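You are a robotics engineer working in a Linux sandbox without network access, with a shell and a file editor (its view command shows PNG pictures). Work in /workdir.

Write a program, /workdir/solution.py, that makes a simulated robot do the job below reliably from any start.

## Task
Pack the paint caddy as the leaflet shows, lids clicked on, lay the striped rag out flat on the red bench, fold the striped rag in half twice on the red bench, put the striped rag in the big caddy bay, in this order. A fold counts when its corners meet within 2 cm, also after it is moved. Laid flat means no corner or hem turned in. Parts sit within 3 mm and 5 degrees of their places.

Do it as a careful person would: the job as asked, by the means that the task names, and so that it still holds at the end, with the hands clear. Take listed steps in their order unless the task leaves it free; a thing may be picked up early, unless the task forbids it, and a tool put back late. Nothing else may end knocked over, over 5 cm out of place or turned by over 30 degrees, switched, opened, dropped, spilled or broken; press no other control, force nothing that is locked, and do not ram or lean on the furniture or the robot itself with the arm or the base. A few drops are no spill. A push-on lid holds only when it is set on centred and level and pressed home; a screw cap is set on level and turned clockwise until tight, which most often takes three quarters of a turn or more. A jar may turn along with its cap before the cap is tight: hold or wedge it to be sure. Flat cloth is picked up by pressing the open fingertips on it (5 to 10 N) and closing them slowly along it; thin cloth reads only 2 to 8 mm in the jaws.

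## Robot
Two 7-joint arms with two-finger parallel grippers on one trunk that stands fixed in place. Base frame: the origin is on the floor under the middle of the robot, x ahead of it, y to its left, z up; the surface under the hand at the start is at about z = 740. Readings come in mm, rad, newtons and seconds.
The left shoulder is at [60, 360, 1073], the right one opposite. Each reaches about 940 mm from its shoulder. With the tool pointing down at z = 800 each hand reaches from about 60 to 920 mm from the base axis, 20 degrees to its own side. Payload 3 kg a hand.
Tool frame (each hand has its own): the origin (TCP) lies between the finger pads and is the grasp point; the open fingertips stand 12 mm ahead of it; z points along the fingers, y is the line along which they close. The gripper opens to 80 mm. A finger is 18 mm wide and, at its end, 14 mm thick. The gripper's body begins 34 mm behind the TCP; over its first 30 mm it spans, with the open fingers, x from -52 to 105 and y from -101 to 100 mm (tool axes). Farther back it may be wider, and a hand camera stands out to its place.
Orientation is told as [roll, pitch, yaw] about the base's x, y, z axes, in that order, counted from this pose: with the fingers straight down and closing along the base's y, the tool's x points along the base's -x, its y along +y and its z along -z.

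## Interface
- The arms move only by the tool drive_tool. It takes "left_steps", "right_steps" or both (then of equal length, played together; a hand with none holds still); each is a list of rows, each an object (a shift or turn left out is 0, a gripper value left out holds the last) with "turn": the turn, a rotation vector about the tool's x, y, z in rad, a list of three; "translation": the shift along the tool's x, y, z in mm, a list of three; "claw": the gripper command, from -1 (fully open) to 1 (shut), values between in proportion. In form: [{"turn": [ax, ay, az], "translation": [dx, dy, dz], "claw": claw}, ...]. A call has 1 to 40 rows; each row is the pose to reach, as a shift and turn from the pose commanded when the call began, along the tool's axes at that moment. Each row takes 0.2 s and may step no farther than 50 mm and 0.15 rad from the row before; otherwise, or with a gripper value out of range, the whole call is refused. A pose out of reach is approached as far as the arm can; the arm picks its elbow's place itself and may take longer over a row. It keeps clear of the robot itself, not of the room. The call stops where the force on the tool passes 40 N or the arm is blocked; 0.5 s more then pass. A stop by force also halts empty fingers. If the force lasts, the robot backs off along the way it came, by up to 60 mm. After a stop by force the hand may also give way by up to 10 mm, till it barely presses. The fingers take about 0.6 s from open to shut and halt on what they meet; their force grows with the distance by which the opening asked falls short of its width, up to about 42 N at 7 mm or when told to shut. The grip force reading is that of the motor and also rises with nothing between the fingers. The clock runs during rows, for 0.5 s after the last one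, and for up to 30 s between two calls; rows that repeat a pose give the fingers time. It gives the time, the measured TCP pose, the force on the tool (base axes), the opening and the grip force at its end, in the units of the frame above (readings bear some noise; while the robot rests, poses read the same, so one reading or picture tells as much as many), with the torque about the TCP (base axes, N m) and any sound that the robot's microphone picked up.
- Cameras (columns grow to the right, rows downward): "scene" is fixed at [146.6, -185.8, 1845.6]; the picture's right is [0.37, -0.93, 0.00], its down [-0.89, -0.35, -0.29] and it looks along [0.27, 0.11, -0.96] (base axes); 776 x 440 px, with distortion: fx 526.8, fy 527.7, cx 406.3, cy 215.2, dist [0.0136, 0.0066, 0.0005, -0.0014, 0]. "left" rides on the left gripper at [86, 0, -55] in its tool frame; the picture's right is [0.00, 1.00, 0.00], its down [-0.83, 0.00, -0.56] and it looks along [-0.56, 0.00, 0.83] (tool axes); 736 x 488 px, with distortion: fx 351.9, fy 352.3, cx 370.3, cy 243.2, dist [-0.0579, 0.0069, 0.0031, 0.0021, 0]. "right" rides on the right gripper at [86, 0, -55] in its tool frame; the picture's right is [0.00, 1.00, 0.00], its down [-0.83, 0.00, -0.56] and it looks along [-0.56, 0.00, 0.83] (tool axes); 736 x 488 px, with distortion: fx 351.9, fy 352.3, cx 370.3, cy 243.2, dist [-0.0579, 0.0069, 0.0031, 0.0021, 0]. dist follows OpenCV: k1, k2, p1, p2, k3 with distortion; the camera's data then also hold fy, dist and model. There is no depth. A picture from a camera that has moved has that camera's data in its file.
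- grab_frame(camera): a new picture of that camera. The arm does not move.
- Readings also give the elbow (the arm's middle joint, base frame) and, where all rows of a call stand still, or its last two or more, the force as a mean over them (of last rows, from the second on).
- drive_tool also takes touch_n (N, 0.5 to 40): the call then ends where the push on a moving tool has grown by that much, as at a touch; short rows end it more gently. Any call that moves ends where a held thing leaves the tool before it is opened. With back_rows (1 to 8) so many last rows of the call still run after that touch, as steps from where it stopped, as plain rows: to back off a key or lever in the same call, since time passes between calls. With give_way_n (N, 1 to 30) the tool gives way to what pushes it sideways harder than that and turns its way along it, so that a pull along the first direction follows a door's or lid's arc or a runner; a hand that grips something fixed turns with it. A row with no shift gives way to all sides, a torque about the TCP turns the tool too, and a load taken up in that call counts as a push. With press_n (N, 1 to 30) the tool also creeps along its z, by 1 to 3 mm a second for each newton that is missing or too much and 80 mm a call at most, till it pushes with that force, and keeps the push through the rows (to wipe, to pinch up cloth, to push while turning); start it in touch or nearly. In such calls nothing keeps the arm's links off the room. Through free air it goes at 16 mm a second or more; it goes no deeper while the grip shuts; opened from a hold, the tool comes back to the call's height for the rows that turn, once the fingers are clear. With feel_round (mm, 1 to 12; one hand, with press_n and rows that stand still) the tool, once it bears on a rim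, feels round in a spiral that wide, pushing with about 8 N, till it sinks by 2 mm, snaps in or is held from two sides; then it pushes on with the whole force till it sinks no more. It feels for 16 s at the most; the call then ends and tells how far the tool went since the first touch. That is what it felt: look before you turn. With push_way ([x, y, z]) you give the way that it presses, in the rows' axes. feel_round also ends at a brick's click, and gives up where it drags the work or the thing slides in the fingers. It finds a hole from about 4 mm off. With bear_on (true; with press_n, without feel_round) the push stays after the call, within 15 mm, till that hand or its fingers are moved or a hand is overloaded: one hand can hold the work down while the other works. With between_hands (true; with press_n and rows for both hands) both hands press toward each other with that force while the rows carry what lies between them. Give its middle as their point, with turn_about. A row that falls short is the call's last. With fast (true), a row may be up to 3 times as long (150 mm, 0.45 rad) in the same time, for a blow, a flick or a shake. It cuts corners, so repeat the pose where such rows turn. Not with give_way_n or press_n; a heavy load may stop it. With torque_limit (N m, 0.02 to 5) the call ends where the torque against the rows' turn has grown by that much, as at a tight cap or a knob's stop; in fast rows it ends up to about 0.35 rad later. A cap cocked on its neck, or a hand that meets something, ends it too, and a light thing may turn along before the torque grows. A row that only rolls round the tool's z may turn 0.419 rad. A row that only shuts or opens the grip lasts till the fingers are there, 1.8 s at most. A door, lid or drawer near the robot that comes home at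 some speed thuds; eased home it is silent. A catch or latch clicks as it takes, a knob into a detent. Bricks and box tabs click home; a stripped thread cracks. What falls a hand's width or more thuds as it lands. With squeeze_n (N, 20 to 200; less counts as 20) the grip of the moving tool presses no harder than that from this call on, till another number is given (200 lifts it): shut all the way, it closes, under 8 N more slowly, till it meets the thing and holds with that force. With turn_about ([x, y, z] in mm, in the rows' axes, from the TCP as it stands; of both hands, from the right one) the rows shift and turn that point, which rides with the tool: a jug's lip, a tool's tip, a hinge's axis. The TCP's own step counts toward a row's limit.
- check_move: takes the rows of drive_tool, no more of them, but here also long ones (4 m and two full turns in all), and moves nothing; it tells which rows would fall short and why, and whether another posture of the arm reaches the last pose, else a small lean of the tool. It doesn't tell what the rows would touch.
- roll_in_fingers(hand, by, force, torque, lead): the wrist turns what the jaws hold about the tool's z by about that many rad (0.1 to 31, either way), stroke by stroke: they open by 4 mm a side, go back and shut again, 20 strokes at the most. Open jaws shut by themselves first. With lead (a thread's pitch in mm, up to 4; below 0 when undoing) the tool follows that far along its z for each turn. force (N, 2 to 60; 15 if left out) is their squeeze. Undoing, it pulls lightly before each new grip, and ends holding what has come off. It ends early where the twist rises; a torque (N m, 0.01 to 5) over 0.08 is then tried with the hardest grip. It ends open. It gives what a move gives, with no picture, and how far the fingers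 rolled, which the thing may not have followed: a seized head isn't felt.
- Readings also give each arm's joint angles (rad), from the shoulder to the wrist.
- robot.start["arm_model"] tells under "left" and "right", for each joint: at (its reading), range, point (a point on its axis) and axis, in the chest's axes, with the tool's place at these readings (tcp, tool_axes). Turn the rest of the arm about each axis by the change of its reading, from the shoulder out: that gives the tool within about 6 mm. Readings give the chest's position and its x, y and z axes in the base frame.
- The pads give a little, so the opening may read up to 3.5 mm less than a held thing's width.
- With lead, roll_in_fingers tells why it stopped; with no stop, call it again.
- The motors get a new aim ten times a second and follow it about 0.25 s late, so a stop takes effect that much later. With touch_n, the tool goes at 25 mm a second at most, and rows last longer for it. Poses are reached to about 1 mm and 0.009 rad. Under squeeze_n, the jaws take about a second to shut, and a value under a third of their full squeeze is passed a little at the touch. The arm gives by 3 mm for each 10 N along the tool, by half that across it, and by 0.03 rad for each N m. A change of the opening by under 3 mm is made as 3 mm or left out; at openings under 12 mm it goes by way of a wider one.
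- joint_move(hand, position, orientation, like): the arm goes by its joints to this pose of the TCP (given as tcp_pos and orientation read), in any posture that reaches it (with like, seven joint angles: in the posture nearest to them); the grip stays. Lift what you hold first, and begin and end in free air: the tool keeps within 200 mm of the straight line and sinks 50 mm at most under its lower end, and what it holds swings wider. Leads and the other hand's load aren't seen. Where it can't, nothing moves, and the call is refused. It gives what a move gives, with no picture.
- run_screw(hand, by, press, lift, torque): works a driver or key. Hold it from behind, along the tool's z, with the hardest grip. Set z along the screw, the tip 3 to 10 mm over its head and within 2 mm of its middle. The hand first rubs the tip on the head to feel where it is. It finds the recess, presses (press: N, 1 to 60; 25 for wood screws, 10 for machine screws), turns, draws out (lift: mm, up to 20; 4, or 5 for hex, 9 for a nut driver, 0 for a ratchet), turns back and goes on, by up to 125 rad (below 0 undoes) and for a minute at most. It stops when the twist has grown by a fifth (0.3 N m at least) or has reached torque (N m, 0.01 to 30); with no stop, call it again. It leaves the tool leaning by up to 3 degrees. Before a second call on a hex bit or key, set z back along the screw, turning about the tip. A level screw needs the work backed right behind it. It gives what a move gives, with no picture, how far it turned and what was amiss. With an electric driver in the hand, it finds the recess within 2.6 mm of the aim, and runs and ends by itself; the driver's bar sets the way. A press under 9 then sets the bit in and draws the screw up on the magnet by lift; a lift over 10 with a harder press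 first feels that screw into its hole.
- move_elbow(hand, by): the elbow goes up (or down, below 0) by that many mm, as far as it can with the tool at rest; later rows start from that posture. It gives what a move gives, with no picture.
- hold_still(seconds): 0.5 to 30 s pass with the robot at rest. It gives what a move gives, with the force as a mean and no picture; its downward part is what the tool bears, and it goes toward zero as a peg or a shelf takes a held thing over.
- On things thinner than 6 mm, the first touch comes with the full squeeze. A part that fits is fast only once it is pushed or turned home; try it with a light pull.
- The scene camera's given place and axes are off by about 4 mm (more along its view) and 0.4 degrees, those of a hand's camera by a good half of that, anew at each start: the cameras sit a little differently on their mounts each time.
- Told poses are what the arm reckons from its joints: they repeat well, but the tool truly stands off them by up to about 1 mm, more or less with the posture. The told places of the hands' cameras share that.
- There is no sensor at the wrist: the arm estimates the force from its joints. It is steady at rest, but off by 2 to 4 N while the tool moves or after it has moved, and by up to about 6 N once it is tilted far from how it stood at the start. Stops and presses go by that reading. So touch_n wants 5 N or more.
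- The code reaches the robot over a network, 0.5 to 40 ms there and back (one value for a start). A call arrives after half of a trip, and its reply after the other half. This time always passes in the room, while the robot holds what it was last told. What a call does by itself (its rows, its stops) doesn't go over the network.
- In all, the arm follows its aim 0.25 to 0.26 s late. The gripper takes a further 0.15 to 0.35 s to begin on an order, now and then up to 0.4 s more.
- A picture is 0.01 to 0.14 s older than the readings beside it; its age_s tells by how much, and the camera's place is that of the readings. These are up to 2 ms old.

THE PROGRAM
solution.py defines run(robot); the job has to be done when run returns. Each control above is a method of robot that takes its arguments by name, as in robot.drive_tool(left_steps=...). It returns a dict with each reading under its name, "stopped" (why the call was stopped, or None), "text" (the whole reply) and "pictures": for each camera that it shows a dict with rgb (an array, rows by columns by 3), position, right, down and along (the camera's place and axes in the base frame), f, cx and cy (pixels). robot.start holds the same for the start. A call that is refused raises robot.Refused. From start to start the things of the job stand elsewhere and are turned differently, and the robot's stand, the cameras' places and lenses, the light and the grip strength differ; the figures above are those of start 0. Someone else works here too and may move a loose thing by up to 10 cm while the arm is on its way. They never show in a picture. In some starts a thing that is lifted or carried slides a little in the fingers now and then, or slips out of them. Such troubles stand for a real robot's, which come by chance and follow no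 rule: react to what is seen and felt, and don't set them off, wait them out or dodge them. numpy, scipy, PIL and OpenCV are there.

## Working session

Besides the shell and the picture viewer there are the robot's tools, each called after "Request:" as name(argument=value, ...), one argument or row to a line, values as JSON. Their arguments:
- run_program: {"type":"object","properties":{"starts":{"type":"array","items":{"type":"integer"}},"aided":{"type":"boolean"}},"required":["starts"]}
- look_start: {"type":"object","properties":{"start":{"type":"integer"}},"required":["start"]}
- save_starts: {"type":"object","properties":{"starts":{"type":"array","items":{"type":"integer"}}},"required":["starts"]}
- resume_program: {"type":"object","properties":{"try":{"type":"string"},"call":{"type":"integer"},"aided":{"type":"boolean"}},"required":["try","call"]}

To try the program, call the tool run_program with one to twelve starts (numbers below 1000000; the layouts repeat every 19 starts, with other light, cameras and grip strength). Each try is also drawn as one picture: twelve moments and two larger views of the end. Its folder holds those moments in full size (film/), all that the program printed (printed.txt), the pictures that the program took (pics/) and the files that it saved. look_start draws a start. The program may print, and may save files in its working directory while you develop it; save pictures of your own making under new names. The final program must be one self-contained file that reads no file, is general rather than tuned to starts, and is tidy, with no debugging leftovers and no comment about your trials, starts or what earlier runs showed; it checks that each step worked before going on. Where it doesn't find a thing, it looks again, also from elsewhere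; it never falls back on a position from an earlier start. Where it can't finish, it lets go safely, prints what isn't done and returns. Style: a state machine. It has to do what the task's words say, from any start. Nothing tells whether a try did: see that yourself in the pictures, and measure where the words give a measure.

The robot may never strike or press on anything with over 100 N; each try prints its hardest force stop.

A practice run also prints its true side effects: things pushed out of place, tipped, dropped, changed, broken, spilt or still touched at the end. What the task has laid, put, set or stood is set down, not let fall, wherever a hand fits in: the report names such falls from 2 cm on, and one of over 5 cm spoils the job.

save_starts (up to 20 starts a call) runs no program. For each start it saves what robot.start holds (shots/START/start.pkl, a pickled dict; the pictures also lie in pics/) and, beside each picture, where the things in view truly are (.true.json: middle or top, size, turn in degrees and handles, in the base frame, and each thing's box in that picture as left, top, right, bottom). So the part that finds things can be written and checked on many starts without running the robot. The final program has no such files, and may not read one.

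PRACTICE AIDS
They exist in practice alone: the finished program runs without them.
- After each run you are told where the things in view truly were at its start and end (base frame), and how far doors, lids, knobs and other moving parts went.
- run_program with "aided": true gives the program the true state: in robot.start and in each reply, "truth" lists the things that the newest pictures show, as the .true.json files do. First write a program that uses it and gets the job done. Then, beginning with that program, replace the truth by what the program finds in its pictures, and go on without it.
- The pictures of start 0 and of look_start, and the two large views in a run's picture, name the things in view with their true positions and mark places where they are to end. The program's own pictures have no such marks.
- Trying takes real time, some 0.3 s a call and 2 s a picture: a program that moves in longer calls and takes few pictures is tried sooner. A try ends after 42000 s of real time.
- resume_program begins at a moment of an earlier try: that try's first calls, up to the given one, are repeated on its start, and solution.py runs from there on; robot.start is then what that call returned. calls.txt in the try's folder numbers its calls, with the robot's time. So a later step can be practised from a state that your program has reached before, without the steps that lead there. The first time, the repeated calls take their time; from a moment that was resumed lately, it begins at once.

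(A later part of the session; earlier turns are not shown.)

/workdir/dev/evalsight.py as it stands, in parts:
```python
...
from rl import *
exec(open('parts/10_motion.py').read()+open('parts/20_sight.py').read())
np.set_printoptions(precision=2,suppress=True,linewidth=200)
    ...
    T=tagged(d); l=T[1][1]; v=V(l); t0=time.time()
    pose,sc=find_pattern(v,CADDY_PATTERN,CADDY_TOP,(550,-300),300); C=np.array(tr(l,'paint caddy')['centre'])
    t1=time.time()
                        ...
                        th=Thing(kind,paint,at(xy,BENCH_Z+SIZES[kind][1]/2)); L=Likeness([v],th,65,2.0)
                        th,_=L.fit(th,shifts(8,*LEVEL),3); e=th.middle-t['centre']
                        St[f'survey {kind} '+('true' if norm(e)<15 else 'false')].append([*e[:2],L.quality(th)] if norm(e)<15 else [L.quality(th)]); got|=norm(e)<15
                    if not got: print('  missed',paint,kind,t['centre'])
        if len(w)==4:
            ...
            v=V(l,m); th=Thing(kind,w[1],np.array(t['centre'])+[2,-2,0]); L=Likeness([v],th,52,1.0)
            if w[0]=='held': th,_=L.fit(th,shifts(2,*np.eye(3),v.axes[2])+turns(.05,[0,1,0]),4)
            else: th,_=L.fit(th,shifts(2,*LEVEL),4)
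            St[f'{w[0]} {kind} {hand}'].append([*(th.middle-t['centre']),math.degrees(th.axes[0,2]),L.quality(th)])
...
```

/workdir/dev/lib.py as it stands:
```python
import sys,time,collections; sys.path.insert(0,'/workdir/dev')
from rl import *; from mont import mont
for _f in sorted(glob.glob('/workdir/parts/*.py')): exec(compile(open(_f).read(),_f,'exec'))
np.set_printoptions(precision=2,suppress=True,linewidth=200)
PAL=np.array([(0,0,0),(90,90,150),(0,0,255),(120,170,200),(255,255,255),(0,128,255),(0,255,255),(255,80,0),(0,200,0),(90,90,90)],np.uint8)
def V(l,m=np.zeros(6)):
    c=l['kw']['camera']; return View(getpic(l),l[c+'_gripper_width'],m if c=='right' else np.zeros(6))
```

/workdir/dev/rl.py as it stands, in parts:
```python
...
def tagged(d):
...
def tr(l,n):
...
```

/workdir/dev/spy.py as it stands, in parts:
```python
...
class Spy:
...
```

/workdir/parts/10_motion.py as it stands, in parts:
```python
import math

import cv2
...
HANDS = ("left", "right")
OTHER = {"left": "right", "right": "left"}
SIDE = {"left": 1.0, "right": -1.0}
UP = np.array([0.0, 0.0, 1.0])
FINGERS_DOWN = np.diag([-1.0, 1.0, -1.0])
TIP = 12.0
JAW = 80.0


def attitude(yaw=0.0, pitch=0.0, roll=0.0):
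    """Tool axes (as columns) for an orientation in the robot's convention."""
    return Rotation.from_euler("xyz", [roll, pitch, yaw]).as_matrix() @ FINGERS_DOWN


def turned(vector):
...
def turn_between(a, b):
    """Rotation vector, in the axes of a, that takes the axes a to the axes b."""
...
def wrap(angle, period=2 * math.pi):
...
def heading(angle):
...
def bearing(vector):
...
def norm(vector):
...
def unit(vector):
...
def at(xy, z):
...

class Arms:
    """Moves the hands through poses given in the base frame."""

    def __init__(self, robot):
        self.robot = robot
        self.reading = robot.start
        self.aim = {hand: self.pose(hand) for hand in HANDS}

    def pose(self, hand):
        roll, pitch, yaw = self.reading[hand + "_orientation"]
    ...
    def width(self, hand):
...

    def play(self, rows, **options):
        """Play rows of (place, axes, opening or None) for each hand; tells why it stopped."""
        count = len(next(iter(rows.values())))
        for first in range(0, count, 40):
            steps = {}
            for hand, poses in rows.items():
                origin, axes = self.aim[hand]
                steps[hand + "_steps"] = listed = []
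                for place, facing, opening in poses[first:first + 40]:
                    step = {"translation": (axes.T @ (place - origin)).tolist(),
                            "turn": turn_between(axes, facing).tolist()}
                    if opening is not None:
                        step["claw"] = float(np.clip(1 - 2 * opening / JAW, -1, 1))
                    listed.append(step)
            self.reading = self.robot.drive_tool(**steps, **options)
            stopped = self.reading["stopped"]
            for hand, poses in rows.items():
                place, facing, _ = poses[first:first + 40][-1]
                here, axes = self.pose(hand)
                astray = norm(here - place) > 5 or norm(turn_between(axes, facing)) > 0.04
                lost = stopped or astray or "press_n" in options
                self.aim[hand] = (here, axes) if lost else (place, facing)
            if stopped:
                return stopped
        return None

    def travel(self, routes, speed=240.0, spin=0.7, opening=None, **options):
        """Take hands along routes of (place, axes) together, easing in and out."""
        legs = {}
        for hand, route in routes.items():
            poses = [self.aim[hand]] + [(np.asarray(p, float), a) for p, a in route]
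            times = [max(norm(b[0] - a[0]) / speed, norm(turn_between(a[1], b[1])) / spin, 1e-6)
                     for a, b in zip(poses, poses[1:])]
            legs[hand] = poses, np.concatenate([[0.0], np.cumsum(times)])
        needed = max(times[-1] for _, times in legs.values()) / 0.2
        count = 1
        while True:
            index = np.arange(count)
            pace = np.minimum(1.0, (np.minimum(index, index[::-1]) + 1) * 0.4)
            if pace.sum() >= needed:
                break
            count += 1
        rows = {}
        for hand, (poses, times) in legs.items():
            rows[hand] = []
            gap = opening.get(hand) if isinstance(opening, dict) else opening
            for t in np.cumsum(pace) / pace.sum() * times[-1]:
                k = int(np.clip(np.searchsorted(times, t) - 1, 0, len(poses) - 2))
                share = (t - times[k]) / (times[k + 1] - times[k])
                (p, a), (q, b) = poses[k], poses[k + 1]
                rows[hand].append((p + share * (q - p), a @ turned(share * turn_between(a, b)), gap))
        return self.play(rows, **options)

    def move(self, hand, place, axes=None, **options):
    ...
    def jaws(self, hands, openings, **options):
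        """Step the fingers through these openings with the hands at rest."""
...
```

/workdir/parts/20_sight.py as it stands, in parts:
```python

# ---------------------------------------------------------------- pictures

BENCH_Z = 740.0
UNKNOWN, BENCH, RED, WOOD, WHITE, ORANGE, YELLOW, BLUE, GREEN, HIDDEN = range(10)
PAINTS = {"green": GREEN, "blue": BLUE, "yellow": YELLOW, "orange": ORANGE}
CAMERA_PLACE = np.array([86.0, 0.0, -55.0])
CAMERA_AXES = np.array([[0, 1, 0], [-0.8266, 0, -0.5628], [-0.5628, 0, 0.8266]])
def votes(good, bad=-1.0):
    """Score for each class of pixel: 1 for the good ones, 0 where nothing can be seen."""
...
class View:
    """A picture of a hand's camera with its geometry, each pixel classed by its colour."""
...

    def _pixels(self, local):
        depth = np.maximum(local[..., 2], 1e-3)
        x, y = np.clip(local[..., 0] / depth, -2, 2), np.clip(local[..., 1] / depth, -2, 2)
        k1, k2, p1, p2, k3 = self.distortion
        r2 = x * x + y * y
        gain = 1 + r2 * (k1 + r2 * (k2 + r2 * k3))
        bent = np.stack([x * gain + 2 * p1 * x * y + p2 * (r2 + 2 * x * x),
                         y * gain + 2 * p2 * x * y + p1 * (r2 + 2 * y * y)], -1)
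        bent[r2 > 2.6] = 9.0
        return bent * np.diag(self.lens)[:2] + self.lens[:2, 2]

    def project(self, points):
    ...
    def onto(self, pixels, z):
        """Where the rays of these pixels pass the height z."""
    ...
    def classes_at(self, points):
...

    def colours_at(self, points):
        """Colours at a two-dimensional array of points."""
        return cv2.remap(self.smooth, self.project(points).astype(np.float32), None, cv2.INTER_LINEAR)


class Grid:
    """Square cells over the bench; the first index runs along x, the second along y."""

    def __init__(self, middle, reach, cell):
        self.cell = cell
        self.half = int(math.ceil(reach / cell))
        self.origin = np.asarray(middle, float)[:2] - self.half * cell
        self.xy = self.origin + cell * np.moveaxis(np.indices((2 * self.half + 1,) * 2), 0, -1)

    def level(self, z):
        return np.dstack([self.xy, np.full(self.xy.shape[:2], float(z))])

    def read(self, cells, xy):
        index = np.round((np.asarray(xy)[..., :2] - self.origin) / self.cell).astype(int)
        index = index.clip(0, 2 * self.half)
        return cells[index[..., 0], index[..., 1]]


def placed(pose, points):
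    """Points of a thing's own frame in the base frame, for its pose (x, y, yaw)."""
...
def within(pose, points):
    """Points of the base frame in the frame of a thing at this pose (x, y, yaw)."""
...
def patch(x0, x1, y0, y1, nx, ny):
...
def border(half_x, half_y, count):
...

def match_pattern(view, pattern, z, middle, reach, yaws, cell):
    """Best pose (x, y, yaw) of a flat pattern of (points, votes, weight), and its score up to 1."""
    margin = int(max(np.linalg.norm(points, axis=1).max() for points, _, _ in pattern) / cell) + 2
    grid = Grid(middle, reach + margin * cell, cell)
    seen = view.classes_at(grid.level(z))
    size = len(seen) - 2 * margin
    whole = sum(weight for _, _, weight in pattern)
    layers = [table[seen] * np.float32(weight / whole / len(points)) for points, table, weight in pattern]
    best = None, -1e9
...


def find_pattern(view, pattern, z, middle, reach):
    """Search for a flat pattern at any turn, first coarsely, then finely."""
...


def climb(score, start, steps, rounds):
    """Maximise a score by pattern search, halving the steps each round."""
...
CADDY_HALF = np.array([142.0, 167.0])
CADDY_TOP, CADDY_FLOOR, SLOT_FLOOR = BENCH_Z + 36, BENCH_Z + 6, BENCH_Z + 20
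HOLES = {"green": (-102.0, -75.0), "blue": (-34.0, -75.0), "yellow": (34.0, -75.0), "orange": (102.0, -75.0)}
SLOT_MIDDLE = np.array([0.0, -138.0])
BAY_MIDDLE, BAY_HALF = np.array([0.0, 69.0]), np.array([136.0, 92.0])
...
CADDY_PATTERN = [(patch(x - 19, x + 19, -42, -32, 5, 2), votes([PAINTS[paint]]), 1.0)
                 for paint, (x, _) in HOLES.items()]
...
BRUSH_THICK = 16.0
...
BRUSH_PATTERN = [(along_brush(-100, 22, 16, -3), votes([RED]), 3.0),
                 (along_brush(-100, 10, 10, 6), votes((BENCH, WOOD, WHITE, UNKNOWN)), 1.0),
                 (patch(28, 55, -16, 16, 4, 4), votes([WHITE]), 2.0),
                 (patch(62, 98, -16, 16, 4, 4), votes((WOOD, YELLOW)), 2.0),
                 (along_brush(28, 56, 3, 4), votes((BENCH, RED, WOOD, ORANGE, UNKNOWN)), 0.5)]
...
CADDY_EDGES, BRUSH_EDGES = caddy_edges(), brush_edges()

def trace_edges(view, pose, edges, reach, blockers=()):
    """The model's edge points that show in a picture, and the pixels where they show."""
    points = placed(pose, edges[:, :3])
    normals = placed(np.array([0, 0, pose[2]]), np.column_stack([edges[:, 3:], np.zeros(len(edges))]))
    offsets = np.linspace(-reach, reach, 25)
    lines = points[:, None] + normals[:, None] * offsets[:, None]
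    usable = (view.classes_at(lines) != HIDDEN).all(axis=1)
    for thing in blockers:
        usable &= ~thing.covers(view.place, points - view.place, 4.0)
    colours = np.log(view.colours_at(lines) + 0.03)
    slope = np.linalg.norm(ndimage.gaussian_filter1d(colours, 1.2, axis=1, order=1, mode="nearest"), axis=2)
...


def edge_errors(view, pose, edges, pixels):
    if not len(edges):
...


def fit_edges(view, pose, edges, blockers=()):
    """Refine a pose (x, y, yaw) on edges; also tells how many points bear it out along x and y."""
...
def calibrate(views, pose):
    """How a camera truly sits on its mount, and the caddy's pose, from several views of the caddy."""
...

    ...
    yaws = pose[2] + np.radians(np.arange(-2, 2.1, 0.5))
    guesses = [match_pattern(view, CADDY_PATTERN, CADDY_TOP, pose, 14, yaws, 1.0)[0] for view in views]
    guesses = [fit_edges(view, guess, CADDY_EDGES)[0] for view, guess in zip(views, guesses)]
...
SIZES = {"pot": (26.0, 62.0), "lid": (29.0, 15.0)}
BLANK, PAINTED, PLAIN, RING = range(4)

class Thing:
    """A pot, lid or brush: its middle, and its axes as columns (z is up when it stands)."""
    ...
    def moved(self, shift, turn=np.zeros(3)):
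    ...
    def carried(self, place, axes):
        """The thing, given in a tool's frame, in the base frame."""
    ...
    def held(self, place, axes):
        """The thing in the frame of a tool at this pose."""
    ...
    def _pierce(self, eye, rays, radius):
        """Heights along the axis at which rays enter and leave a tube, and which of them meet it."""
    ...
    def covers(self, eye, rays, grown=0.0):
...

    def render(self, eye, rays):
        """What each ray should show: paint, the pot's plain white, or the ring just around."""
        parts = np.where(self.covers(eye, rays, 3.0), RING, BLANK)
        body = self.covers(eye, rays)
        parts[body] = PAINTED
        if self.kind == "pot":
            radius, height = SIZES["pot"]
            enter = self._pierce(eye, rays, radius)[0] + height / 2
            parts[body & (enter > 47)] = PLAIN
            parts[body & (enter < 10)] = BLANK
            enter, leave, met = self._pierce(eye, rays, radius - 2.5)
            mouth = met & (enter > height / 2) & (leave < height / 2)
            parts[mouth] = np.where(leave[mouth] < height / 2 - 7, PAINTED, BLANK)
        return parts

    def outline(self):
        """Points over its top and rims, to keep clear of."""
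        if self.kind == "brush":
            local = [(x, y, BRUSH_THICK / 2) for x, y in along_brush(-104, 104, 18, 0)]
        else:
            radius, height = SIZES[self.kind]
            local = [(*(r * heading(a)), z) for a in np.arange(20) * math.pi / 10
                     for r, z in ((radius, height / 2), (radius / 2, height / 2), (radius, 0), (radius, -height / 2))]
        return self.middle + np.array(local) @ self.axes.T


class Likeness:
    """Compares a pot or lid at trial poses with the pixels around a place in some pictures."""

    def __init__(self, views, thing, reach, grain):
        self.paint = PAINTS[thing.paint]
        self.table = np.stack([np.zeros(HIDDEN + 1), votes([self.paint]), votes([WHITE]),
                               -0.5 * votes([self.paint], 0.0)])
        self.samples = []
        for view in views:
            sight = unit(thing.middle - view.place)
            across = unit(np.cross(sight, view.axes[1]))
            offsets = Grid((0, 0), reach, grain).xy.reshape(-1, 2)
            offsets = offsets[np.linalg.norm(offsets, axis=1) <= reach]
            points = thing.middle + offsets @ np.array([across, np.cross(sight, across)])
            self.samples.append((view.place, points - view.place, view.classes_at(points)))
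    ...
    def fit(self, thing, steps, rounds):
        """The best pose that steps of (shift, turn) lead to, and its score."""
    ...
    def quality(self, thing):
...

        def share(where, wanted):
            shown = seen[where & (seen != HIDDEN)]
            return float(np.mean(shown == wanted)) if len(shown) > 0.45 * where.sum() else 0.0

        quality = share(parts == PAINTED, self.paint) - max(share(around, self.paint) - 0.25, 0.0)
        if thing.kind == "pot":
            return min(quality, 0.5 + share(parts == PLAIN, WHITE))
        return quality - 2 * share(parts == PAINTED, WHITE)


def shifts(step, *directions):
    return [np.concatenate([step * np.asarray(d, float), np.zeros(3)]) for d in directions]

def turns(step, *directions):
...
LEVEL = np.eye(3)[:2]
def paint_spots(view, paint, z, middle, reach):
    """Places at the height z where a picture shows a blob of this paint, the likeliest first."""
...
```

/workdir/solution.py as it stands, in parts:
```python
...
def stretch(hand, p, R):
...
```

View /workdir/view/a.jpg

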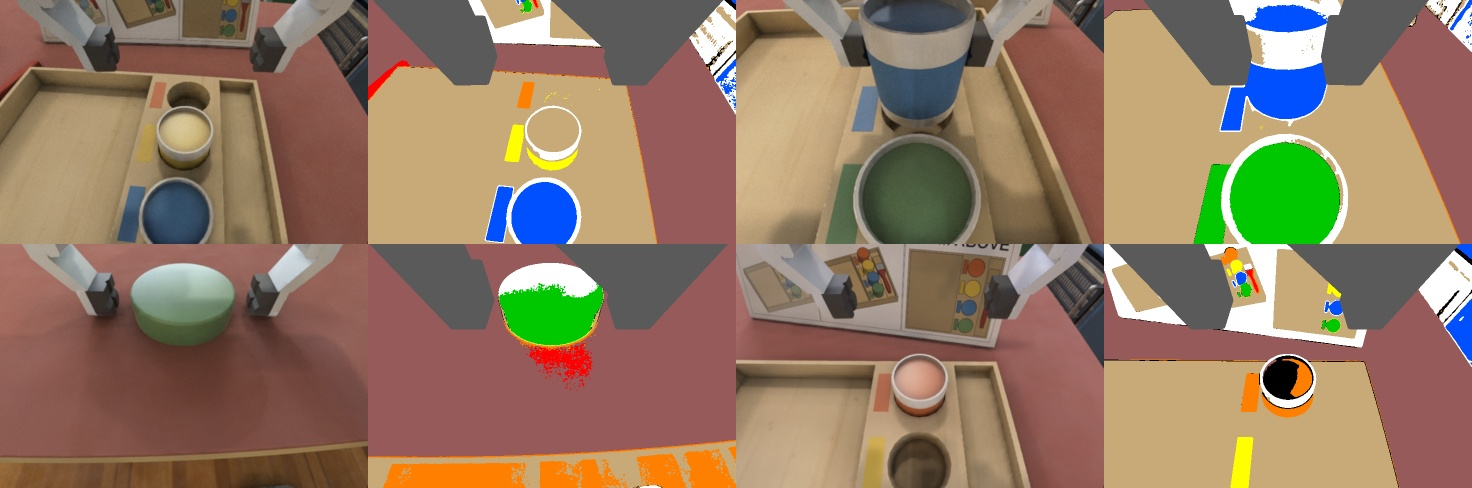

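```bash
cd /workdir && python3 - <<'E'
s=open('parts/20_sight.py').read()
a=s.index("def trace_edges"); b=s.index("def edge_errors")
s=s[:a]+'''def trace_edges(view, pose, edges, reach, blockers=()):
    """The model's edge points that show in a picture, and the pixels where they show."""
    normals = placed(np.array([0, 0, pose[2]]), np.column_stack([edges[:, 3:], np.zeros(len(edges))]))
    points, usable = view.edges_near(placed(pose, edges[:, :3]), normals, reach)
    for thing in blockers:
        usable &= ~thing.covers(view.place, points - view.place, 4.0)
    return edges[usable], view.project(points[usable])


'''+s[b:]
a=s.index("    def colours_at"); b=s.index("class Grid")
s=s[:a]+'''    def colours_at(self, points):
        """Colours at a two-dimensional array of points."""
        return cv2.remap(self.smooth, self.project(points).astype(np.float32), None, cv2.INTER_LINEAR)

    def edges_near(self, points, normals, reach):
        """The sharpest change of colour along the normal of each point, and whether there is one."""
        offsets = np.linspace(-reach, reach, 25)
        lines = points[:, None] + normals[:, None] * offsets[:, None]
        colours = np.log(self.colours_at(lines) + 0.03)
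        slope = np.linalg.norm(ndimage.gaussian_filter1d(colours, 1.2, axis=1, order=1, mode="nearest"), axis=2)
        peak = slope.argmax(axis=1).clip(1, len(offsets) - 2)
        before, top, after = (slope[np.arange(len(points)), peak + k] for k in (-1, 0, 1))
        found = (self.classes_at(lines) != HIDDEN).all(axis=1) & (peak > 2) & (peak < len(offsets) - 3)
        found &= top / (offsets[1] - offsets[0]) > 0.05
        fine = peak + 0.5 * (after - before) / np.maximum(2 * top - before - after, 1e-6)
        return points + normals * np.interp(fine, np.arange(len(offsets)), offsets)[:, None], found


'''+s[b:]
s=s.replace("BLANK, PAINTED, PLAIN, RING = range(4)","POT_BAND = (-21.0, 16.0)\nGLARED = {GREEN: [WHITE], BLUE: [WHITE], YELLOW: [WHITE, WOOD], ORANGE: [WHITE, UNKNOWN]}\nBLANK, PAINTED, GLOSSY, PLAIN, RING = range(5)")
a=s.index("    def render"); b=s.index("    def outline")
s=s[:a]+'''    def render(self, eye, rays):
        """What each ray should show: a painted side, a glossy top, plain white, or the ring just around."""
        radius, height = SIZES[self.kind]
        parts = np.where(self.covers(eye, rays, 3.0), RING, BLANK)
        body = self.covers(eye, rays)
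        enter = self._pierce(eye, rays, radius)[0]
        parts[body] = PAINTED
        if self.kind == "lid":
            parts[body & (abs(enter) > height / 2)] = GLOSSY
            return parts
        parts[body & (enter > POT_BAND[1])] = PLAIN
        parts[body & (enter < POT_BAND[0])] = BLANK
        enter, leave, met = self._pierce(eye, rays, radius - 2.5)
        mouth = met & (enter > height / 2) & (leave < height / 2)
        parts[mouth] = np.where(leave[mouth] < height / 2 - 7, GLOSSY, BLANK)
        return parts

    def contours(self, eye):
        """Points of its edges as seen from this place, and the edges' directions, in its own frame."""
        radius, height = SIZES[self.kind]
        eye = (eye - self.middle) @ self.axes
        facing, span = bearing(eye), math.acos(min(radius / norm(eye[:2]), 1.0))
        far, near = np.arange(span, 2 * math.pi - span, 0.1), np.arange(0.15 - span, span - 0.15, 0.1)
        if self.kind == "pot":
            arcs = [(radius, height / 2, far), (radius - 2, height / 2, near)]
            arcs += [(radius, z, near) for z in POT_BAND]
        else:
            arcs = [(radius - 0.5, height / 2 - 0.5, far), (radius, -height / 2, near)]
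        rows = [(*(r * heading(facing + a)), z, *heading(facing + a + math.pi / 2), 0)
                for r, z, angles in arcs for a in angles]
        rows += [(*(radius * heading(facing + a)), z, 0, 0, 1) for a in (-span, span) if span > 0.5
                 for z in np.arange(max(2 - height / 2, POT_BAND[0]), height / 2 - 1, 2.5)]
        return np.array(rows)[:, :3], np.array(rows)[:, 3:]

    def snapped(self, view, freedoms, above=-np.inf):
        """The pose that these (shift, turn) freedoms give on a picture's edges, and the share that agree."""
        freedoms = np.array(freedoms)

        def posed(amounts):
            return self.moved(*np.split(amounts @ freedoms, 2))

        def errors(amounts):
            thing = posed(amounts)
            gaps = ((thing.middle + local @ thing.axes.T - seen) * normals).sum(axis=1)
            return np.concatenate([gaps[found], 0.3 * amounts])

        amounts = np.zeros(len(freedoms))
        for reach, loss in ((4.5, "soft_l1"), (3.0, "cauchy"), (2.0, "cauchy")):
            thing = posed(amounts)
            local, tangents = thing.contours(view.place)
            points = thing.middle + local @ thing.axes.T
            normals = np.cross(tangents @ thing.axes.T, points - view.place)
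            normals /= np.linalg.norm(normals, axis=1)[:, None]
            seen, found = view.edges_near(points, normals, reach)
            shown = (view.classes_at(points) != HIDDEN) & (points[:, 2] > above)
            found &= shown
            amounts = least_squares(errors, amounts, loss=loss, f_scale=0.4).x
        agreeing = np.sum(abs(errors(amounts)[:found.sum()]) < 0.8)
        return posed(amounts), agreeing / max(shown.sum(), 20)

'''+s[b:]
s=s.replace('''        self.table = np.stack([np.zeros(HIDDEN + 1), votes([self.paint]), votes([WHITE]),
                               -0.5 * votes([self.paint], 0.0)])
''','''        self.table = np.stack([np.zeros(HIDDEN + 1), votes([self.paint]), votes([self.paint]), votes([WHITE]),
                               -0.5 * votes([self.paint], 0.0)])
        self.table[GLOSSY, GLARED[self.paint]] = -0.1
''')
a=s.index("        def share(where"); b=s.index("def shifts")
s=s[:a]+'''        def share(where, wanted):
            shown = seen[where & (seen != HIDDEN)]
            return float(np.isin(shown, wanted).mean()) if len(shown) > 0.45 * where.sum() else 0.0

        coloured = (parts == PAINTED) | (parts == GLOSSY)
        sure = share(coloured, self.paint)
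        glared = share(parts == GLOSSY, GLARED[self.paint]) * np.sum(parts == GLOSSY) / max(coloured.sum(), 1)
        quality = sure + min(0.6 * glared, 4 * sure) - max(share(around, self.paint) - 0.25, 0.0)
        return min(quality, 0.4 + share(parts == PLAIN, WHITE)) if thing.kind == "pot" else quality


'''+s[b:]
open('parts/20_sight.py','w').write(s)
s=open('dev/evalsight.py').read()
s=s.replace("th,_=L.fit(th,shifts(8,*LEVEL),3); e=","th,sc=L.fit(th,shifts(8,*LEVEL),3); th,ag=th.snapped(v,shifts(1,*LEVEL)); e=").replace("[*e[:2],L.quality(th)]","[*e[:2],L.quality(th),ag,L.quality(th)+ag]").replace("else [L.quality(th)]","else [L.quality(th),ag,L.quality(th)+ag]")
s=s.replace("if w[0]=='held': th,_=L.fit(th,shifts(2,*np.eye(3),v.axes[2])+turns(.05,[0,1,0]),4)","if w[0]=='held': th,ag=th.snapped(v,shifts(1,*np.eye(3))+turns(.02,[0,1,0]))")
s=s.replace("else: th,_=L.fit(th,shifts(2,*LEVEL),4)","else: th,_=L.fit(th,shifts(2,*LEVEL),2) if w[0]=='hover' else (th,0); th,ag=th.snapped(v,shifts(1,*LEVEL),778 if w[0] in('after','seated') else 0)").replace("L.quality(th)])\n            c=","L.quality(th),ag])\n            c=")
open('dev/evalsight.py','w').write(s)
E
python3 dev/evalsight.py | grep -v -E "^(runs|brush|caddy)"; python3 - <<'E'
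import sys; sys.path.insert(0,'/workdir/dev')
from lib import *
R=collections.defaultdict(list)
for d in sorted(glob.glob('/workdir/runs/004*')):
    T=tagged(d); C=np.array(tr(T[1][1],'paint caddy')['centre']); m,p,q=calibrate([V(T[1][1])]+[V(l) for g,l in T if g=='calib'],np.array([C[0],C[1],0.]))
    for g,l in T:
        w=g.split()
        if w[0] in('around','hover') and len(w)==4 and l['kw']['camera']=='right':
            t=tr(l,' '.join(w[1:])); kind='pot' if w[2]=='sample' else 'lid'; v=V(l,m); c=at(np.array(t['centre'][:2])+p[:2]-C[:2],740+SIZES[kind][1]/2)
            f=bearing(v.place-c)
            for nm,r,z,a0 in ([('rim',26,31,np.pi),('inner',24,31,0),('b1',26,16,0),('b0',26,-21,0)] if kind=='pot' else [('ltop',28.5,7,np.pi),('lbot',29,-7.5,0)]):
                P=np.array([c+[*(r*heading(f+a0+a)),z] for a in np.linspace(-.4,.4,9)]); s,ok=v.edges_near(P,np.tile(UP,(9,1)),6)
                if ok.sum()>4: R[w[0]+' '+nm].append(np.median((s-P)[ok,2]))
for k in sorted(R): print(k,len(R[k]),np.percentile(R[k],[15,50,85]))
E
```

```text
after lid right        19 min [-1.17 -2.04  0.    0.    0.96  0.77] med [ 0.27 -1.11  0.    0.    0.98  0.83] max [2.17 0.66 0.   0.   0.99 1.  ]
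after pot right        21 min [-1.42 -2.63  0.    0.    0.57  0.58] med [-0.08 -0.57  0.    0.    0.67  0.8 ] max [1.   1.13 0.   0.   0.89 0.89]
around lid left         8 min [-0.26 -2.62  0.    0.    0.64  0.53] med [ 0.31 -0.43  0.    0.    0.78  0.83] max [3.28 1.28 0.   0.   0.87 0.95]
around lid right       22 min [-0.91 -2.7   0.    0.    0.64  0.55] med [ 0.06 -0.35  0.    0.    0.82  0.84] max [1.93 2.13 0.   0.   0.97 0.91]
around pot left        14 min [-0.25 -3.1   0.    0.    0.67  0.74] med [0.46 0.39 0.   0.   0.84 0.88] max [3.66 2.   0.   0.   0.96 0.91]
around pot right       24 min [-1.02 -2.92  0.    0.    0.54  0.74] med [ 0.91 -0.3   0.    0.    0.85  0.83] max [3.32 1.01 0.   0.   0.98 0.95]
held lid left           8 min [-1.02 -3.06 -0.48 -0.73  0.67  0.91] med [-0.15 -0.6   0.44 -0.51  0.8   0.95] max [ 2.14  1.58  1.37 -0.35  0.86  0.98]
held lid right         22 min [-1.28 -2.47 -1.46 -7.58  0.67  0.64] med [ 0.05 -0.64 -0.37 -1.63  0.89  0.85] max [1.66 1.11 1.96 0.54 0.97 1.  ]
held pot left          14 min [ 0.45 -3.14 -9.75 -2.41  0.79  0.7 ] med [ 1.3  -0.19 -0.63 -0.02  0.84  0.76] max [ 5.37  1.22  3.62 12.27  0.98  0.9 ]
held pot right         23 min [-1.2  -2.82 -5.57 -2.35  0.75  0.75] med [ 0.5  -0.53  1.39 -1.24  0.9   0.85] max [2.15 1.18 2.12 8.19 0.98 0.97]
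hover lid left          8 min [-0.28 -2.68  0.    0.    0.93  0.92] med [ 0.3  -0.96  0.    0.    0.97  0.96] max [2.88 1.29 0.   0.   1.   1.  ]
hover lid right        20 min [-0.36 -2.53  0.    0.    0.92  0.75] med [ 0.2  -0.23  0.    0.    0.97  0.97] max [1.87 2.03 0.   0.   1.   1.  ]
hover pot left         15 min [-1.06 -6.73  0.    0.    0.85  0.58] med [0.28 0.29 0.   0.   0.94 0.73] max [4.66 1.96 0.   0.   0.99 0.89]
hover pot right        25 min [-1.59 -3.2   0.    0.    0.74  0.47] med [-0.04 -0.6   0.    0.    0.92  0.72] max [1.69 1.38 0.   0.   0.99 0.83]
seated lid right       21 min [-2.03 -2.83  0.    0.    0.36  0.  ] med [-0.39 -0.66  0.    0.    0.95  0.83] max [2.93 0.83 0.   0.   0.99 1.  ]
seated pot right       23 min [-0.78 -3.03  0.    0.    0.29  0.51] med [ 0.92 -0.46  0.    0.    0.71  0.67] max [3.33 0.81 0.   0.   0.83 0.83]
survey lid false       58 min [0.   0.04 0.36] med [0.77 0.31 1.07] max [0.93 0.83 1.68]
survey lid true        24 min [-2.34 -3.26  0.91  0.48  1.42] med [-0.1  -0.31  0.96  0.73  1.7 ] max [4.03 1.09 1.   0.96 1.96]
survey pot false       55 min [0.19 0.01 0.39] med [0.4  0.19 0.61] max [0.53 0.74 1.14]
survey pot true        25 min [-3.29 -2.42  0.55  0.43  1.11] med [ 0.25 -0.31  0.88  0.57  1.44] max [5.73 1.39 0.96 0.68 1.6 ]
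touch lid right        21 min [-1.67 -3.19  0.    0.    0.76  0.42] med [-0.04 -0.59  0.    0.    0.96  0.76] max [2.01 2.16 0.   0.   0.99 0.97]
around b0 21 [1.43 1.99 2.95]
around b1 24 [0.18 0.76 1.59]
around inner 24 [-1.01 -0.53  1.14]
around lbot 23 [-0.85 -0.09  0.35]
around ltop 21 [-0.12  0.38  0.59]
hover b0 17 [1.3  2.12 2.75]
hover b1 25 [-0.46  0.39  1.42]
hover inner 25 [0.67 1.8  2.9 ]
hover lbot 22 [-0.99  0.    1.36]
hover ltop 22 [0.42 0.7  1.35]
hover rim 25 [-3.6  -0.93  0.01]
```

```bash
cd /workdir && python3 - <<'E'
s=open('parts/20_sight.py').read()
s=s.replace("POT_BAND = (-21.0, 16.0)","POT_BAND = (-19.0, 16.5)").replace("(radius - 0.5, height / 2 - 0.5, far)","(radius - 0.5, height / 2, far)")
s=s.replace("def match_pattern(view, pattern","def match_pattern(views, pattern").replace("def find_pattern(view, pattern","def find_pattern(views, pattern")
s=s.replace("    seen = view.classes_at(grid.level(z))\n    size = len(seen) - 2 * margin","    seen = np.array([view.classes_at(grid.level(z)) for view in views])\n    shown = np.maximum((seen != HIDDEN).sum(axis=0), 1).astype(np.float32)\n    size = len(shown) - 2 * margin")
s=s.replace("layers = [table[seen] * np.float32(weight / whole / len(points)) for points, table, weight in pattern]","layers = [table[seen].sum(axis=0) / shown * (weight / whole / len(points)) for points, table, weight in pattern]")
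s=s.replace("match_pattern(view, pattern","match_pattern(views, pattern").replace("match_pattern(view, CADDY","match_pattern([view], CADDY")
s=s.replace('''    def _pixels(self, local):''','''    def hide(self, points):
        """Leave out of account the part of the picture that these points span."""
        cv2.fillConvexPoly(self.classes, cv2.convexHull(self.project(points).round().astype(np.int32)), HIDDEN)

    def _pixels(self, local):''')
s=s.replace('''        depth = np.maximum(local[..., 2], 1e-3)
        x, y = np.clip(local[..., 0] / depth, -2, 2), np.clip(local[..., 1] / depth, -2, 2)
''','''        depth = np.maximum(local[..., 2], np.linalg.norm(local[..., :2], axis=-1) / 3 + 1e-6)
        x, y = local[..., 0] / depth, local[..., 1] / depth
''').replace("        bent[r2 > 2.6] = 9.0\n","")
open('parts/20_sight.py','w').write(s)
s=open('parts/10_motion.py').read()
s=s.replace("import math\n","import enum\nimport math\n",1)
s=s.replace('''JAW = 80.0
''','''JAW = 80.0
SHOULDER = {hand: np.array([60.0, 360.0 * SIDE[hand], 1073.0]) for hand in HANDS}
WRIST_NEAR, WRIST_FAR = 235.0, 700.0


class Setback(Exception):
    """A step did not work as it should."""
''')
s=s.replace('''class Arms:''','''def stretch(hand, place, axes=FINGERS_DOWN):
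    """Distance from the shoulder to the wrist with the tool at this pose."""
    arm = np.asarray(place, float) - 207 * axes[:, 2] - SHOULDER[hand]
    along = arm @ axes[:, 2]
    return np.hypot(along, np.sqrt(np.maximum((arm * arm).sum(axis=-1) - along ** 2, 0)) - 88)


def angles(hand, place, axes):
    """Yaw, pitch and roll of a pose, the yaw wound as the wrist can take it, and the wrist's twist."""
    roll, pitch, yaw = Rotation.from_matrix(axes @ FINGERS_DOWN).as_euler("xyz")
    outward = bearing(place - 207 * axes[:, 2] - SHOULDER[hand])
    twist = wrap(SIDE[hand] * (yaw - outward) + 0.785)
    return np.array([outward + SIDE[hand] * (twist - 0.785), pitch, roll]), twist


def in_reach(hand, place, axes, spare=0.0):
    return (WRIST_NEAR <= stretch(hand, place, axes) <= WRIST_FAR - spare
            and abs(angles(hand, place, axes)[1]) < 2.7)


def clearance(place, axes, opening, points):
    """How far the hand at this pose stays from points that stand on the bench."""
    x, y, z = ((points - place) @ axes).T
    y, half = abs(y), opening / 2
    parts = [(-10, 10, half, half + 16, TIP), (-11, 11, half, half + 28, -15),
             (-52, 40, -1e3, 101, -34), (40, 108, -1e3, 30, -34), (-85, 85, -1e3, 85, -100)]
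    return min(np.max([x0 - x, x - x1, y0 - y, y - y1, 2 * (z - front)], axis=0).min()
               for x0, x1, y0, y1, front in parts)


def lowest_of_hand(place, axes, opening):
    corners = [(x, y * side, z) for side in (-1, 1) for x, y, z in (
        (-9, opening / 2 + 14, TIP), (9, opening / 2 + 14, TIP), (-52, 101, -34), (40, 101, -34), (105, 30, -34))]
    return float((place + np.array(corners) @ axes.T)[:, 2].min())


class Arms:''')
s=s.replace('''        self.aim = {hand: self.pose(hand) for hand in HANDS}
''','''        self.aim = {hand: self.pose(hand) for hand in HANDS}
        self.heard = ""
''')
a=s.index("    def play(self"); b=s.index("    def travel(self")
s=s[:a]+'''    def _steps(self, hand, poses):
        origin, axes = self.aim[hand]
        steps = []
        for place, facing, opening in poses:
            step = {"translation": (axes.T @ (place - origin)).tolist(), "turn": turn_between(axes, facing).tolist()}
            if opening is not None:
                step["claw"] = float(np.clip(1 - 2 * opening / JAW, -1, 1))
            steps.append(step)
        return steps

    def allows(self, hand, route):
        steps = self._steps(hand, [(place, axes, None) for place, axes in route])
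        return "short" not in self.robot.check_move(**{hand + "_steps": steps})["text"]

    def play(self, rows, **options):
        """Play rows of (place, axes, opening or None) for each hand; true if a wanted touch ended them."""
        for first in range(0, len(next(iter(rows.values()))), 40):
            part = {hand: poses[first:first + 40] for hand, poses in rows.items()}
            steps = {hand + "_steps": self._steps(hand, poses) for hand, poses in part.items()}
            self.reading = self.robot.drive_tool(**steps, **options)
            stopped, text = self.reading["stopped"], self.reading["text"]
            self.heard += "".join(line for line in text.splitlines() if line.startswith("heard"))
            missed = 0.0
            for hand, poses in part.items():
                (place, facing, _), (here, axes) = poses[-1], self.pose(hand)
                off = max(norm(here - place), 125 * norm(turn_between(axes, facing)))
                self.aim[hand] = (here, axes) if stopped or off > 5 or "press_n" in options else (place, facing)
                missed = max(missed, off)
            if stopped and "touch_n" in options and "as much as was asked" in text:
                return True
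            if stopped:
                raise Setback(f"the move was stopped ({stopped})")
            if "out of reach" in text and missed > 6:
                raise Setback("a hand fell short of its aim")
        return False

    def unwind(self, hand, place, axes):
        """Go to a pose in free air by the joints, ending with the elbow up."""
        (yaw, pitch, roll), twist = angles(hand, place, axes)
        like = [-SIDE[hand] * bearing(place - SHOULDER[hand]), -0.1, 0.0, 2.2, 0.0, 1.0 + pitch, twist - 0.785]
        self.reading = self.robot.joint_move(hand=hand, position=place.tolist(), like=[float(q) for q in like],
                                             orientation=[float(roll), float(pitch), float(wrap(yaw))])
        self.aim[hand] = self.pose(hand)

    def route(self, hand, place, axes, height):
        """Poses that lead up to a height, across, round the shoulder if need be, and down to a pose."""
        start, facing = self.aim[hand]
        first, last = at(start, max(start[2], height)), at(place, max(place[2], height))
        before, after = angles(hand, first, facing)[0], angles(hand, last, axes)[0]
        route = [(first, facing)]
        for share in np.arange(1, 6) / 6:
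            via, turn = first + share * (last - first), attitude(*(before + share * (after - before)))
            while stretch(hand, via, turn) < WRIST_NEAR + 10:
                via = via + 5 * unit(at(via - SHOULDER[hand], 0))
            route.append((via, turn))
        return route + [(last, axes), (np.asarray(place, float), axes)]

'''+s[b:]
open('parts/10_motion.py','w').write(s)
E
cat > parts/30_cell.py <<'E'


# ---------------------------------------------------------------- the workplace

class State(enum.Enum):
    SURVEY = enum.auto()
    CHOOSE = enum.auto()
    SEARCH = enum.auto()
    PICK = enum.auto()
    SET_DOWN = enum.auto()
    SEAT_POT = enum.auto()
    FIT_LID = enum.auto()
    LAY_BRUSH = enum.auto()
    TRIM_BRUSH = enum.auto()
    CHECK_CADDY = enum.auto()
    READ_RAG = enum.auto()
    RECOVER = enum.auto()
    GIVE_UP = enum.auto()
    DONE = enum.auto()


BENCH_HALF = np.array([340.0, 615.0])
BARE = (BENCH, RED)
NOT_BARE = votes(set(range(HIDDEN)) - set(BARE))
BENCH_PATTERN = [(border(*(BENCH_HALF - 8), 30), votes(BARE), 1.0), (border(*(BENCH_HALF + 8), 30), NOT_BARE, 1.0),
                 (patch(-280, 280, -550, 550, 5, 8), votes(BARE), 0.5)]
# The leaflet's frame: the origin is the middle of its lower edge, and it leans back along x.
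LEAFLET_PATTERN = [(patch(4, 16, -204, 204, 2, 24), votes([WHITE]), 3.0),
                   (patch(-16, -6, -204, 204, 2, 24), votes(BARE, -0.3), 2.0),
                   (patch(2, 12, -218, 218, 2, 2), votes(BARE), 1.0),
                   (patch(60, 160, -190, 190, 3, 10), votes((WHITE, WOOD)), 2.0)]
LEAFLET_POINTS = np.array([(x, y, BENCH_Z + min(10 + 1.9 * x, 265)) for x, y in patch(0, 195, -210, 210, 14, 22)])
CADDY_POINTS = np.array([at(xy, CADDY_TOP) for xy in np.vstack(
    [border(139, 164, 36), patch(-139, 139, -112, -26, 28, 7)])])
OVERVIEWS = [{"left": ((550, 270, 1180), (0, 0.4, 0)), "right": ((520, -280, 1180), (0, 0.4, 0))},
             {"left": ((680, 400, 1130), (0.3, 0.25, 0)), "right": ((440, -100, 1150), (0.3, 0.45, 0))},
             {"left": ((470, 170, 1150), (-0.4, 0.45, 0)), "right": ((620, -380, 1150), (-0.2, 0.35, 0))}]
PARKING = {"left": (np.array([400.0, 680.0, 1000.0]), attitude(0.5)),
           "right": (np.array([560.0, -400.0, 1070.0]), attitude(0.0, 0.35, 0.45))}


class Workplace:
    """The robot, and what it has found out about the bench and the things on it."""

    def __init__(self, robot):
        self.robot = robot
        self.arms = Arms(robot)
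        self.mounts = {}
        self.bench = self.caddy = self.leaflet = None
        self.things = {}
        self.packed = set()
        self.grid = Grid((620, 0), 760, 4.0)
        self.bare = np.zeros(self.grid.xy.shape[:2], bool)
        self.clutter = np.zeros((0, 3))

    def look(self, hand):
        picture = self.robot.grab_frame(camera=hand)["pictures"][hand]
        return View(picture, self.arms.width(hand), self.mounts.get(hand, np.zeros(6)))

    def look_at(self, hand, target, distance, axes):
        """Point the hand's camera at a place from this distance and take a picture."""
        place = target - axes @ (CAMERA_PLACE + distance * CAMERA_AXES[2])
        outward = unit(at(place - SHOULDER[hand], 0))
        for _ in range(60):
            span = stretch(hand, place, axes)
            if WRIST_NEAR + 15 < span < WRIST_FAR - 10 and clearance(place, axes, JAW, self.obstacles()) > 25:
                break
            place = place + (8 * outward if span <= WRIST_NEAR + 15 else 3 * UP - 8 * outward)
        self.go(hand, place, axes, opening=JAW)
        return self.look(hand)

    def overview(self, number):
        """A picture from each hand, high above the bench."""
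        poses = OVERVIEWS[number % len(OVERVIEWS)]
        self.arms.travel({hand: self.way(hand, np.array(place, float), attitude(*turn))
                          for hand, (place, turn) in poses.items()}, opening=JAW)
        return [self.look(hand) for hand in HANDS]

    def goal(self, name):
        """A pot, a lid or the brush where the leaflet shows it."""
        kind, paint = name
        spot, z = {"pot": (HOLES.get(paint), CADDY_FLOOR + 31), "lid": (HOLES.get(paint), CADDY_FLOOR + 60),
                   "brush": (SLOT_MIDDLE, SLOT_FLOOR + BRUSH_THICK / 2)}[kind]
        return Thing(kind, paint, at(placed(self.caddy, spot), z), turned(UP * self.caddy[2]))

    def ground(self, xy):
        """Height of what a thing at this place stands on."""
        local = within(self.caddy, xy[:2])
        if (abs(local) > CADDY_HALF).any():
            return BENCH_Z
        return CADDY_FLOOR if (abs(local - BAY_MIDDLE) < BAY_HALF).all() else CADDY_TOP

    def on_bench(self, points, margin):
        return (abs(within(self.bench, points)[..., :2]) < BENCH_HALF - margin).all(axis=-1)

    def beside_caddy(self, points):
        """Distance of points from the caddy's sides."""
        return np.linalg.norm(np.maximum(abs(within(self.caddy, points)[..., :2]) - CADDY_HALF, 0), axis=-1)

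    def beside_leaflet(self, points):
        local = within(self.leaflet, points)[..., :2] - (100, 0)
        return np.linalg.norm(np.maximum(abs(local) - (100, 210), 0), axis=-1)

    def obstacles(self, without=None):
        parts = [self.clutter, np.array([[0.0, 0.0, 0.0]])]
        parts += [thing.outline() for name, thing in self.things.items() if name != without]
        parts += [self.goal(name).outline() for name in self.packed if name != without]
        parts += [placed(pose, points) for pose, points in ((self.caddy, CADDY_POINTS), (self.leaflet, LEAFLET_POINTS))
                  if pose is not None]
        return np.vstack(parts)

    def way(self, hand, place, axes, load=None):
        """The lowest route on which the hand and its load pass over everything."""
        points = self.obstacles(load.name if load else None)
        start = self.arms.aim[hand][0]
        floor = BENCH_Z + 60 if norm((place - start)[:2]) > 15 else BENCH_Z
        for height in np.arange(max(min(start[2], place[2]), floor), BENCH_Z + 330, 10).tolist() + [BENCH_Z + 330]:
            route = self.arms.route(hand, place, axes, height)
            poses = [(p + share * (q - p), a @ turned(share * turn_between(a, b)))
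                     for (p, a), (q, b) in zip(route, route[1:-1]) for share in (0.0, 0.25, 0.5, 0.75, 1.0)]
            if all(self._passes(*pose, points, load) for pose in poses):
                break
        return route

    @staticmethod
    def _passes(place, axes, points, load):
        points = points[(abs(points - place)[:, :2] < 230).all(axis=1) & (points[:, 2] > place[2] - 130)]
        if load is not None:
            shape = load.carried(place, axes).outline()
            low, high = shape.min(axis=0) - (20, 20, 16), shape.max(axis=0) + (20, 20, 1e3)
            if low[2] < BENCH_Z + 10 or ((points > low) & (points < high)).all(axis=1).any():
                return False
        return not len(points) or min(clearance(place, axes, gap, points) for gap in (0, JAW)) > 24

    def go(self, hand, place, axes, load=None, opening=None):
        """Take a hand to a pose while the other one gets out of its way."""
        routes = {hand: self.way(hand, place, axes, load)}
        other = OTHER[hand]
        if norm(self.arms.aim[other][0] - PARKING[other][0]) > 20:
            routes[other] = self.way(other, *PARKING[other])
        self.arms.travel(routes, opening={hand: opening})

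    def find_furniture(self, views):
        """Find the bench, the caddy and the leaflet; true if all were seen."""
        bench, score = match_pattern(views, BENCH_PATTERN, BENCH_Z, (650, 0), 300,
                                     np.radians(np.arange(-16, 16.1, 1)), 5.0)
        if self.bench is None and score > 0.3:
            self.bench = bench
        if self.bench is None:
            return False
        leaflet, score = match_pattern(views, LEAFLET_PATTERN, BENCH_Z, self.bench, 520,
                                       self.bench[2] + np.radians(np.arange(-40, 40.1, 2)), 4.0)
        if score > 0.45:
            self.leaflet = leaflet
        caddy, score = find_pattern(views[1:], CADDY_PATTERN, CADDY_TOP, self.bench, 520)
        if score > 0.5:
            self.caddy = caddy
        return score > 0.5 and self.leaflet is not None

    def calibrate_camera(self, hand):
        """Find how the hand's camera sits on its mount by looking at the caddy from several sides."""
        target = at(placed(self.caddy, (-20, -50 if hand == "right" else 20)), CADDY_TOP)
        outward = bearing(target - SHOULDER[hand])
        stands = {"right": ((0.8, 0.35, 330), (0.0, 0.0, 240), (-0.8, 0.35, 300)),
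                  "left": ((0.6, 0.0, 400), (0.0, -0.2, 330), (-0.6, 0.0, 400))}[hand]
        views = [self.look_at(hand, target, distance, attitude(outward + yaw, pitch)) for yaw, pitch, distance in stands]
        mount, caddy, agreement = calibrate(views, self.caddy)
        if agreement < 0.55 or norm(mount[:3]) > 14:
            raise Setback(f"the {hand} camera's pictures of the caddy disagree")
        self.mounts[hand] = mount
        if hand == "right":
            self.caddy = caddy

    def confirm_caddy(self, view, load=None):
        """Refine the caddy's pose in a close picture; false if it is not where it was."""
        blockers = [self.goal(name) for name in self.packed] + ([load] if load else [])
        pose, support, agreement = fit_edges(view, self.caddy, CADDY_EDGES, [b for b in blockers if b.kind in SIZES])
        if support[0] < 9 or support[1] < 28 or agreement < 0.7 or norm((pose - self.caddy)[:2]) > 6:
            return False
        self.caddy = pose
        return True

    def map_bench(self, views):
        """Note where the bench is bare, and take whatever else lies on it for a heap of cloth."""
        cells = self.grid.level(BENCH_Z)
        seen = np.array([view.classes_at(cells) for view in views])
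        usable = self.on_bench(cells, 8) & (self.beside_caddy(cells) > 6) & (self.beside_leaflet(cells) > 6)
        self.bare = np.isin(seen, BARE).any(axis=0)
        for thing in self.things.values():
            index = np.round((thing.outline()[:, 1::-1] - self.grid.origin[::-1]) / self.grid.cell).astype(np.int32)
            under = cv2.fillConvexPoly(np.zeros(self.bare.shape, np.uint8), cv2.convexHull(index), 1)
            self.bare |= ndimage.binary_dilation(under, iterations=2)
        heap = ndimage.binary_opening(usable & ~self.bare & (seen != HIDDEN).any(axis=0), iterations=4)
        blobs, count = ndimage.label(heap)
        pale = ndimage.sum_labels((seen == WHITE).any(axis=0), blobs, np.arange(count + 1)) * self.grid.cell ** 2
        heap &= pale[blobs] > 4000
        depth = ndimage.distance_transform_edt(heap) * self.grid.cell
        self.clutter = np.dstack([self.grid.xy, BENCH_Z + np.minimum(8 + 1.6 * depth, 65)])[::2, ::2][heap[::2, ::2]]
        self.bare = usable & ~heap & (seen != HIDDEN).any(axis=0)
E
cat > parts/40_pack.py <<'E'


# ---------------------------------------------------------------- packing the caddy

PARTS = [(kind, paint) for kind in SIZES for paint in PAINTS] + [("brush", None)]
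GRIP_POINT = {"pot": np.array([0, 0, 16.0]), "lid": np.array([0, 0, 6.5]), "brush": np.array([-22, 0, 7.5])}
GRIP_WIDTH = {"pot": 52.0, "lid": 58.0, "brush": 16.0}
OPEN_WIDTH = {"pot": JAW, "lid": JAW, "brush": 44.0}
LEANS = (0.0, 0.1, -0.1, 0.2, -0.2, 0.3, -0.3, 0.4, -0.4, 0.5)
SPIRAL = [(0, 0), (0, 0), (1.8, 0), (-1.8, 0), (0, 1.8), (0, -1.8), (3.5, 0), (-3.5, 0)]


def title(name):
    return " ".join(word for word in name[::-1] if word)


def tool_for(load, middle, yaw, axis=UP):
    """The tool's pose that brings a held thing's middle to a place, and its axis to a direction."""
    axes = attitude(yaw)
    now = axes @ load.axes[:, 2]
    axes = turned(unit(np.cross(now, axis)) * math.acos(np.clip(now @ axis, -1, 1))) @ axes
    return middle - axes @ load.middle, axes


def on_its_side(kind, paint, middle, yaw):
    return Thing(kind, paint, middle, turned(UP * yaw) @ turned([0, math.pi / 2, 0]))


class Packer:
    """The states that put pots, lids and brush into the caddy, in the leaflet's order."""

    def __init__(self, site):
        self.site, self.arms = site, site.arms
        self.name = self.hand = self.load = None
        self.surveys = 0
        self.doubtful = set()
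        self.tried = []

    # -- finding things

    def spot(self, view, name, middle, reach):
        """A thing that stands as it should, near this place in a picture."""
        kind, paint = name
        if kind == "brush":
            z = self.site.ground(middle) if reach < 200 else BENCH_Z
            pose, score = find_pattern([view], BRUSH_PATTERN, z + 14, middle, reach)
            pose = fit_edges(view, pose, BRUSH_EDGES + [0, 0, z + 8, 0, 0])[0]
            return Thing(kind, paint, at(pose, z + 8), turned(UP * pose[2])) if score > 0.5 else None
        best, top = None, 0.0
        for xy in paint_spots(view, paint, BENCH_Z + 0.7 * SIZES[kind][1], middle, reach):
            if not self.site.on_bench(xy, -15):
                continue
            seed = view.project(at(xy, BENCH_Z + 0.7 * SIZES[kind][1]))
            likeness = Likeness([view], Thing(kind, paint, view.onto(seed, BENCH_Z + 25)[0]), 70, 2.0)
            fits = {}
            for shape, (_, height) in SIZES.items():
                guess = view.onto(seed, self.site.ground(xy) + 0.7 * height)[0]
                guess = Thing(shape, paint, at(guess, self.site.ground(xy) + height / 2))
                fits[shape] = likeness.fit(guess, shifts(8, *LEVEL), 3)
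            thing, score = fits[kind]
            quality = likeness.quality(thing)
            if score >= max(fit[1] for fit in fits.values()) and quality > max(top, 0.5 if kind == "pot" else 0.62):
                best, top = thing.snapped(view, shifts(1, *LEVEL))[0], quality
        return best

    def hide_packed(self, view):
        for name in self.site.packed:
            view.hide(self.site.goal(name).outline())
        for x, _ in HOLES.values():
            view.hide(placed(self.site.caddy, [at(xy, CADDY_TOP) for xy in patch(x - 25, x + 25, -48, -26, 2, 2)]))
        return view

    def survey(self):
        site, views = self.site, []
        site.things = {name: thing for name, thing in site.things.items() if name not in site.packed}
        missing = [name for name in PARTS if name not in site.packed]
        furnished = False
        for _ in OVERVIEWS:
            pair = site.overview(self.surveys)
            views += pair
            if not furnished:
                furnished = site.find_furniture(pair)
            if furnished:
                for name in list(missing):
                    found = [(thing, view) for view in pair
                             if (thing := self.spot(self.hide_packed(view), name, site.bench, 700))]
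                    if found:
                        site.things[name] = min(found, key=lambda f: norm(f[0].middle - f[1].place))[0]
                        missing.remove(name)
                if set(missing) <= self.doubtful:
                    break
            self.surveys += 1
        if not furnished:
            raise Setback("the bench, the caddy or the leaflet is not to be seen")
        self.doubtful |= set(missing)
        for name in missing:
            site.things.pop(name, None)
        site.map_bench(views)
        if "right" not in site.mounts:
            site.calibrate_camera("right")
        return State.CHOOSE

    def choose(self):
        site = self.site
        left = [name for name in PARTS if name not in site.packed]
        if not left:
            return State.CHECK_CADDY
        step = [name for name in left if name[0] == left[0][0]]

        def order(name):
            if name in self.doubtful:
                return -1.0
            if 0.0 not in self.leans_at_goal(name):
                return 0.0
            return norm(site.things[name].middle - SHOULDER["right"])

        self.name = min(step, key=order)
        return State.SEARCH if self.name in self.doubtful else State.PICK

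    def search(self):
        """Find a thing that was dropped or lost from sight, however it lies."""
        site, (kind, paint) = self.site, self.name
        views = [self.hide_packed(view) for view in site.overview(self.surveys)]
        self.surveys += 1
        others = [thing for name, thing in site.things.items() if name != self.name and name not in self.doubtful]
        seeds = []
        for view in views:
            for thing in others:
                view.hide(thing.outline())
            if kind == "brush":
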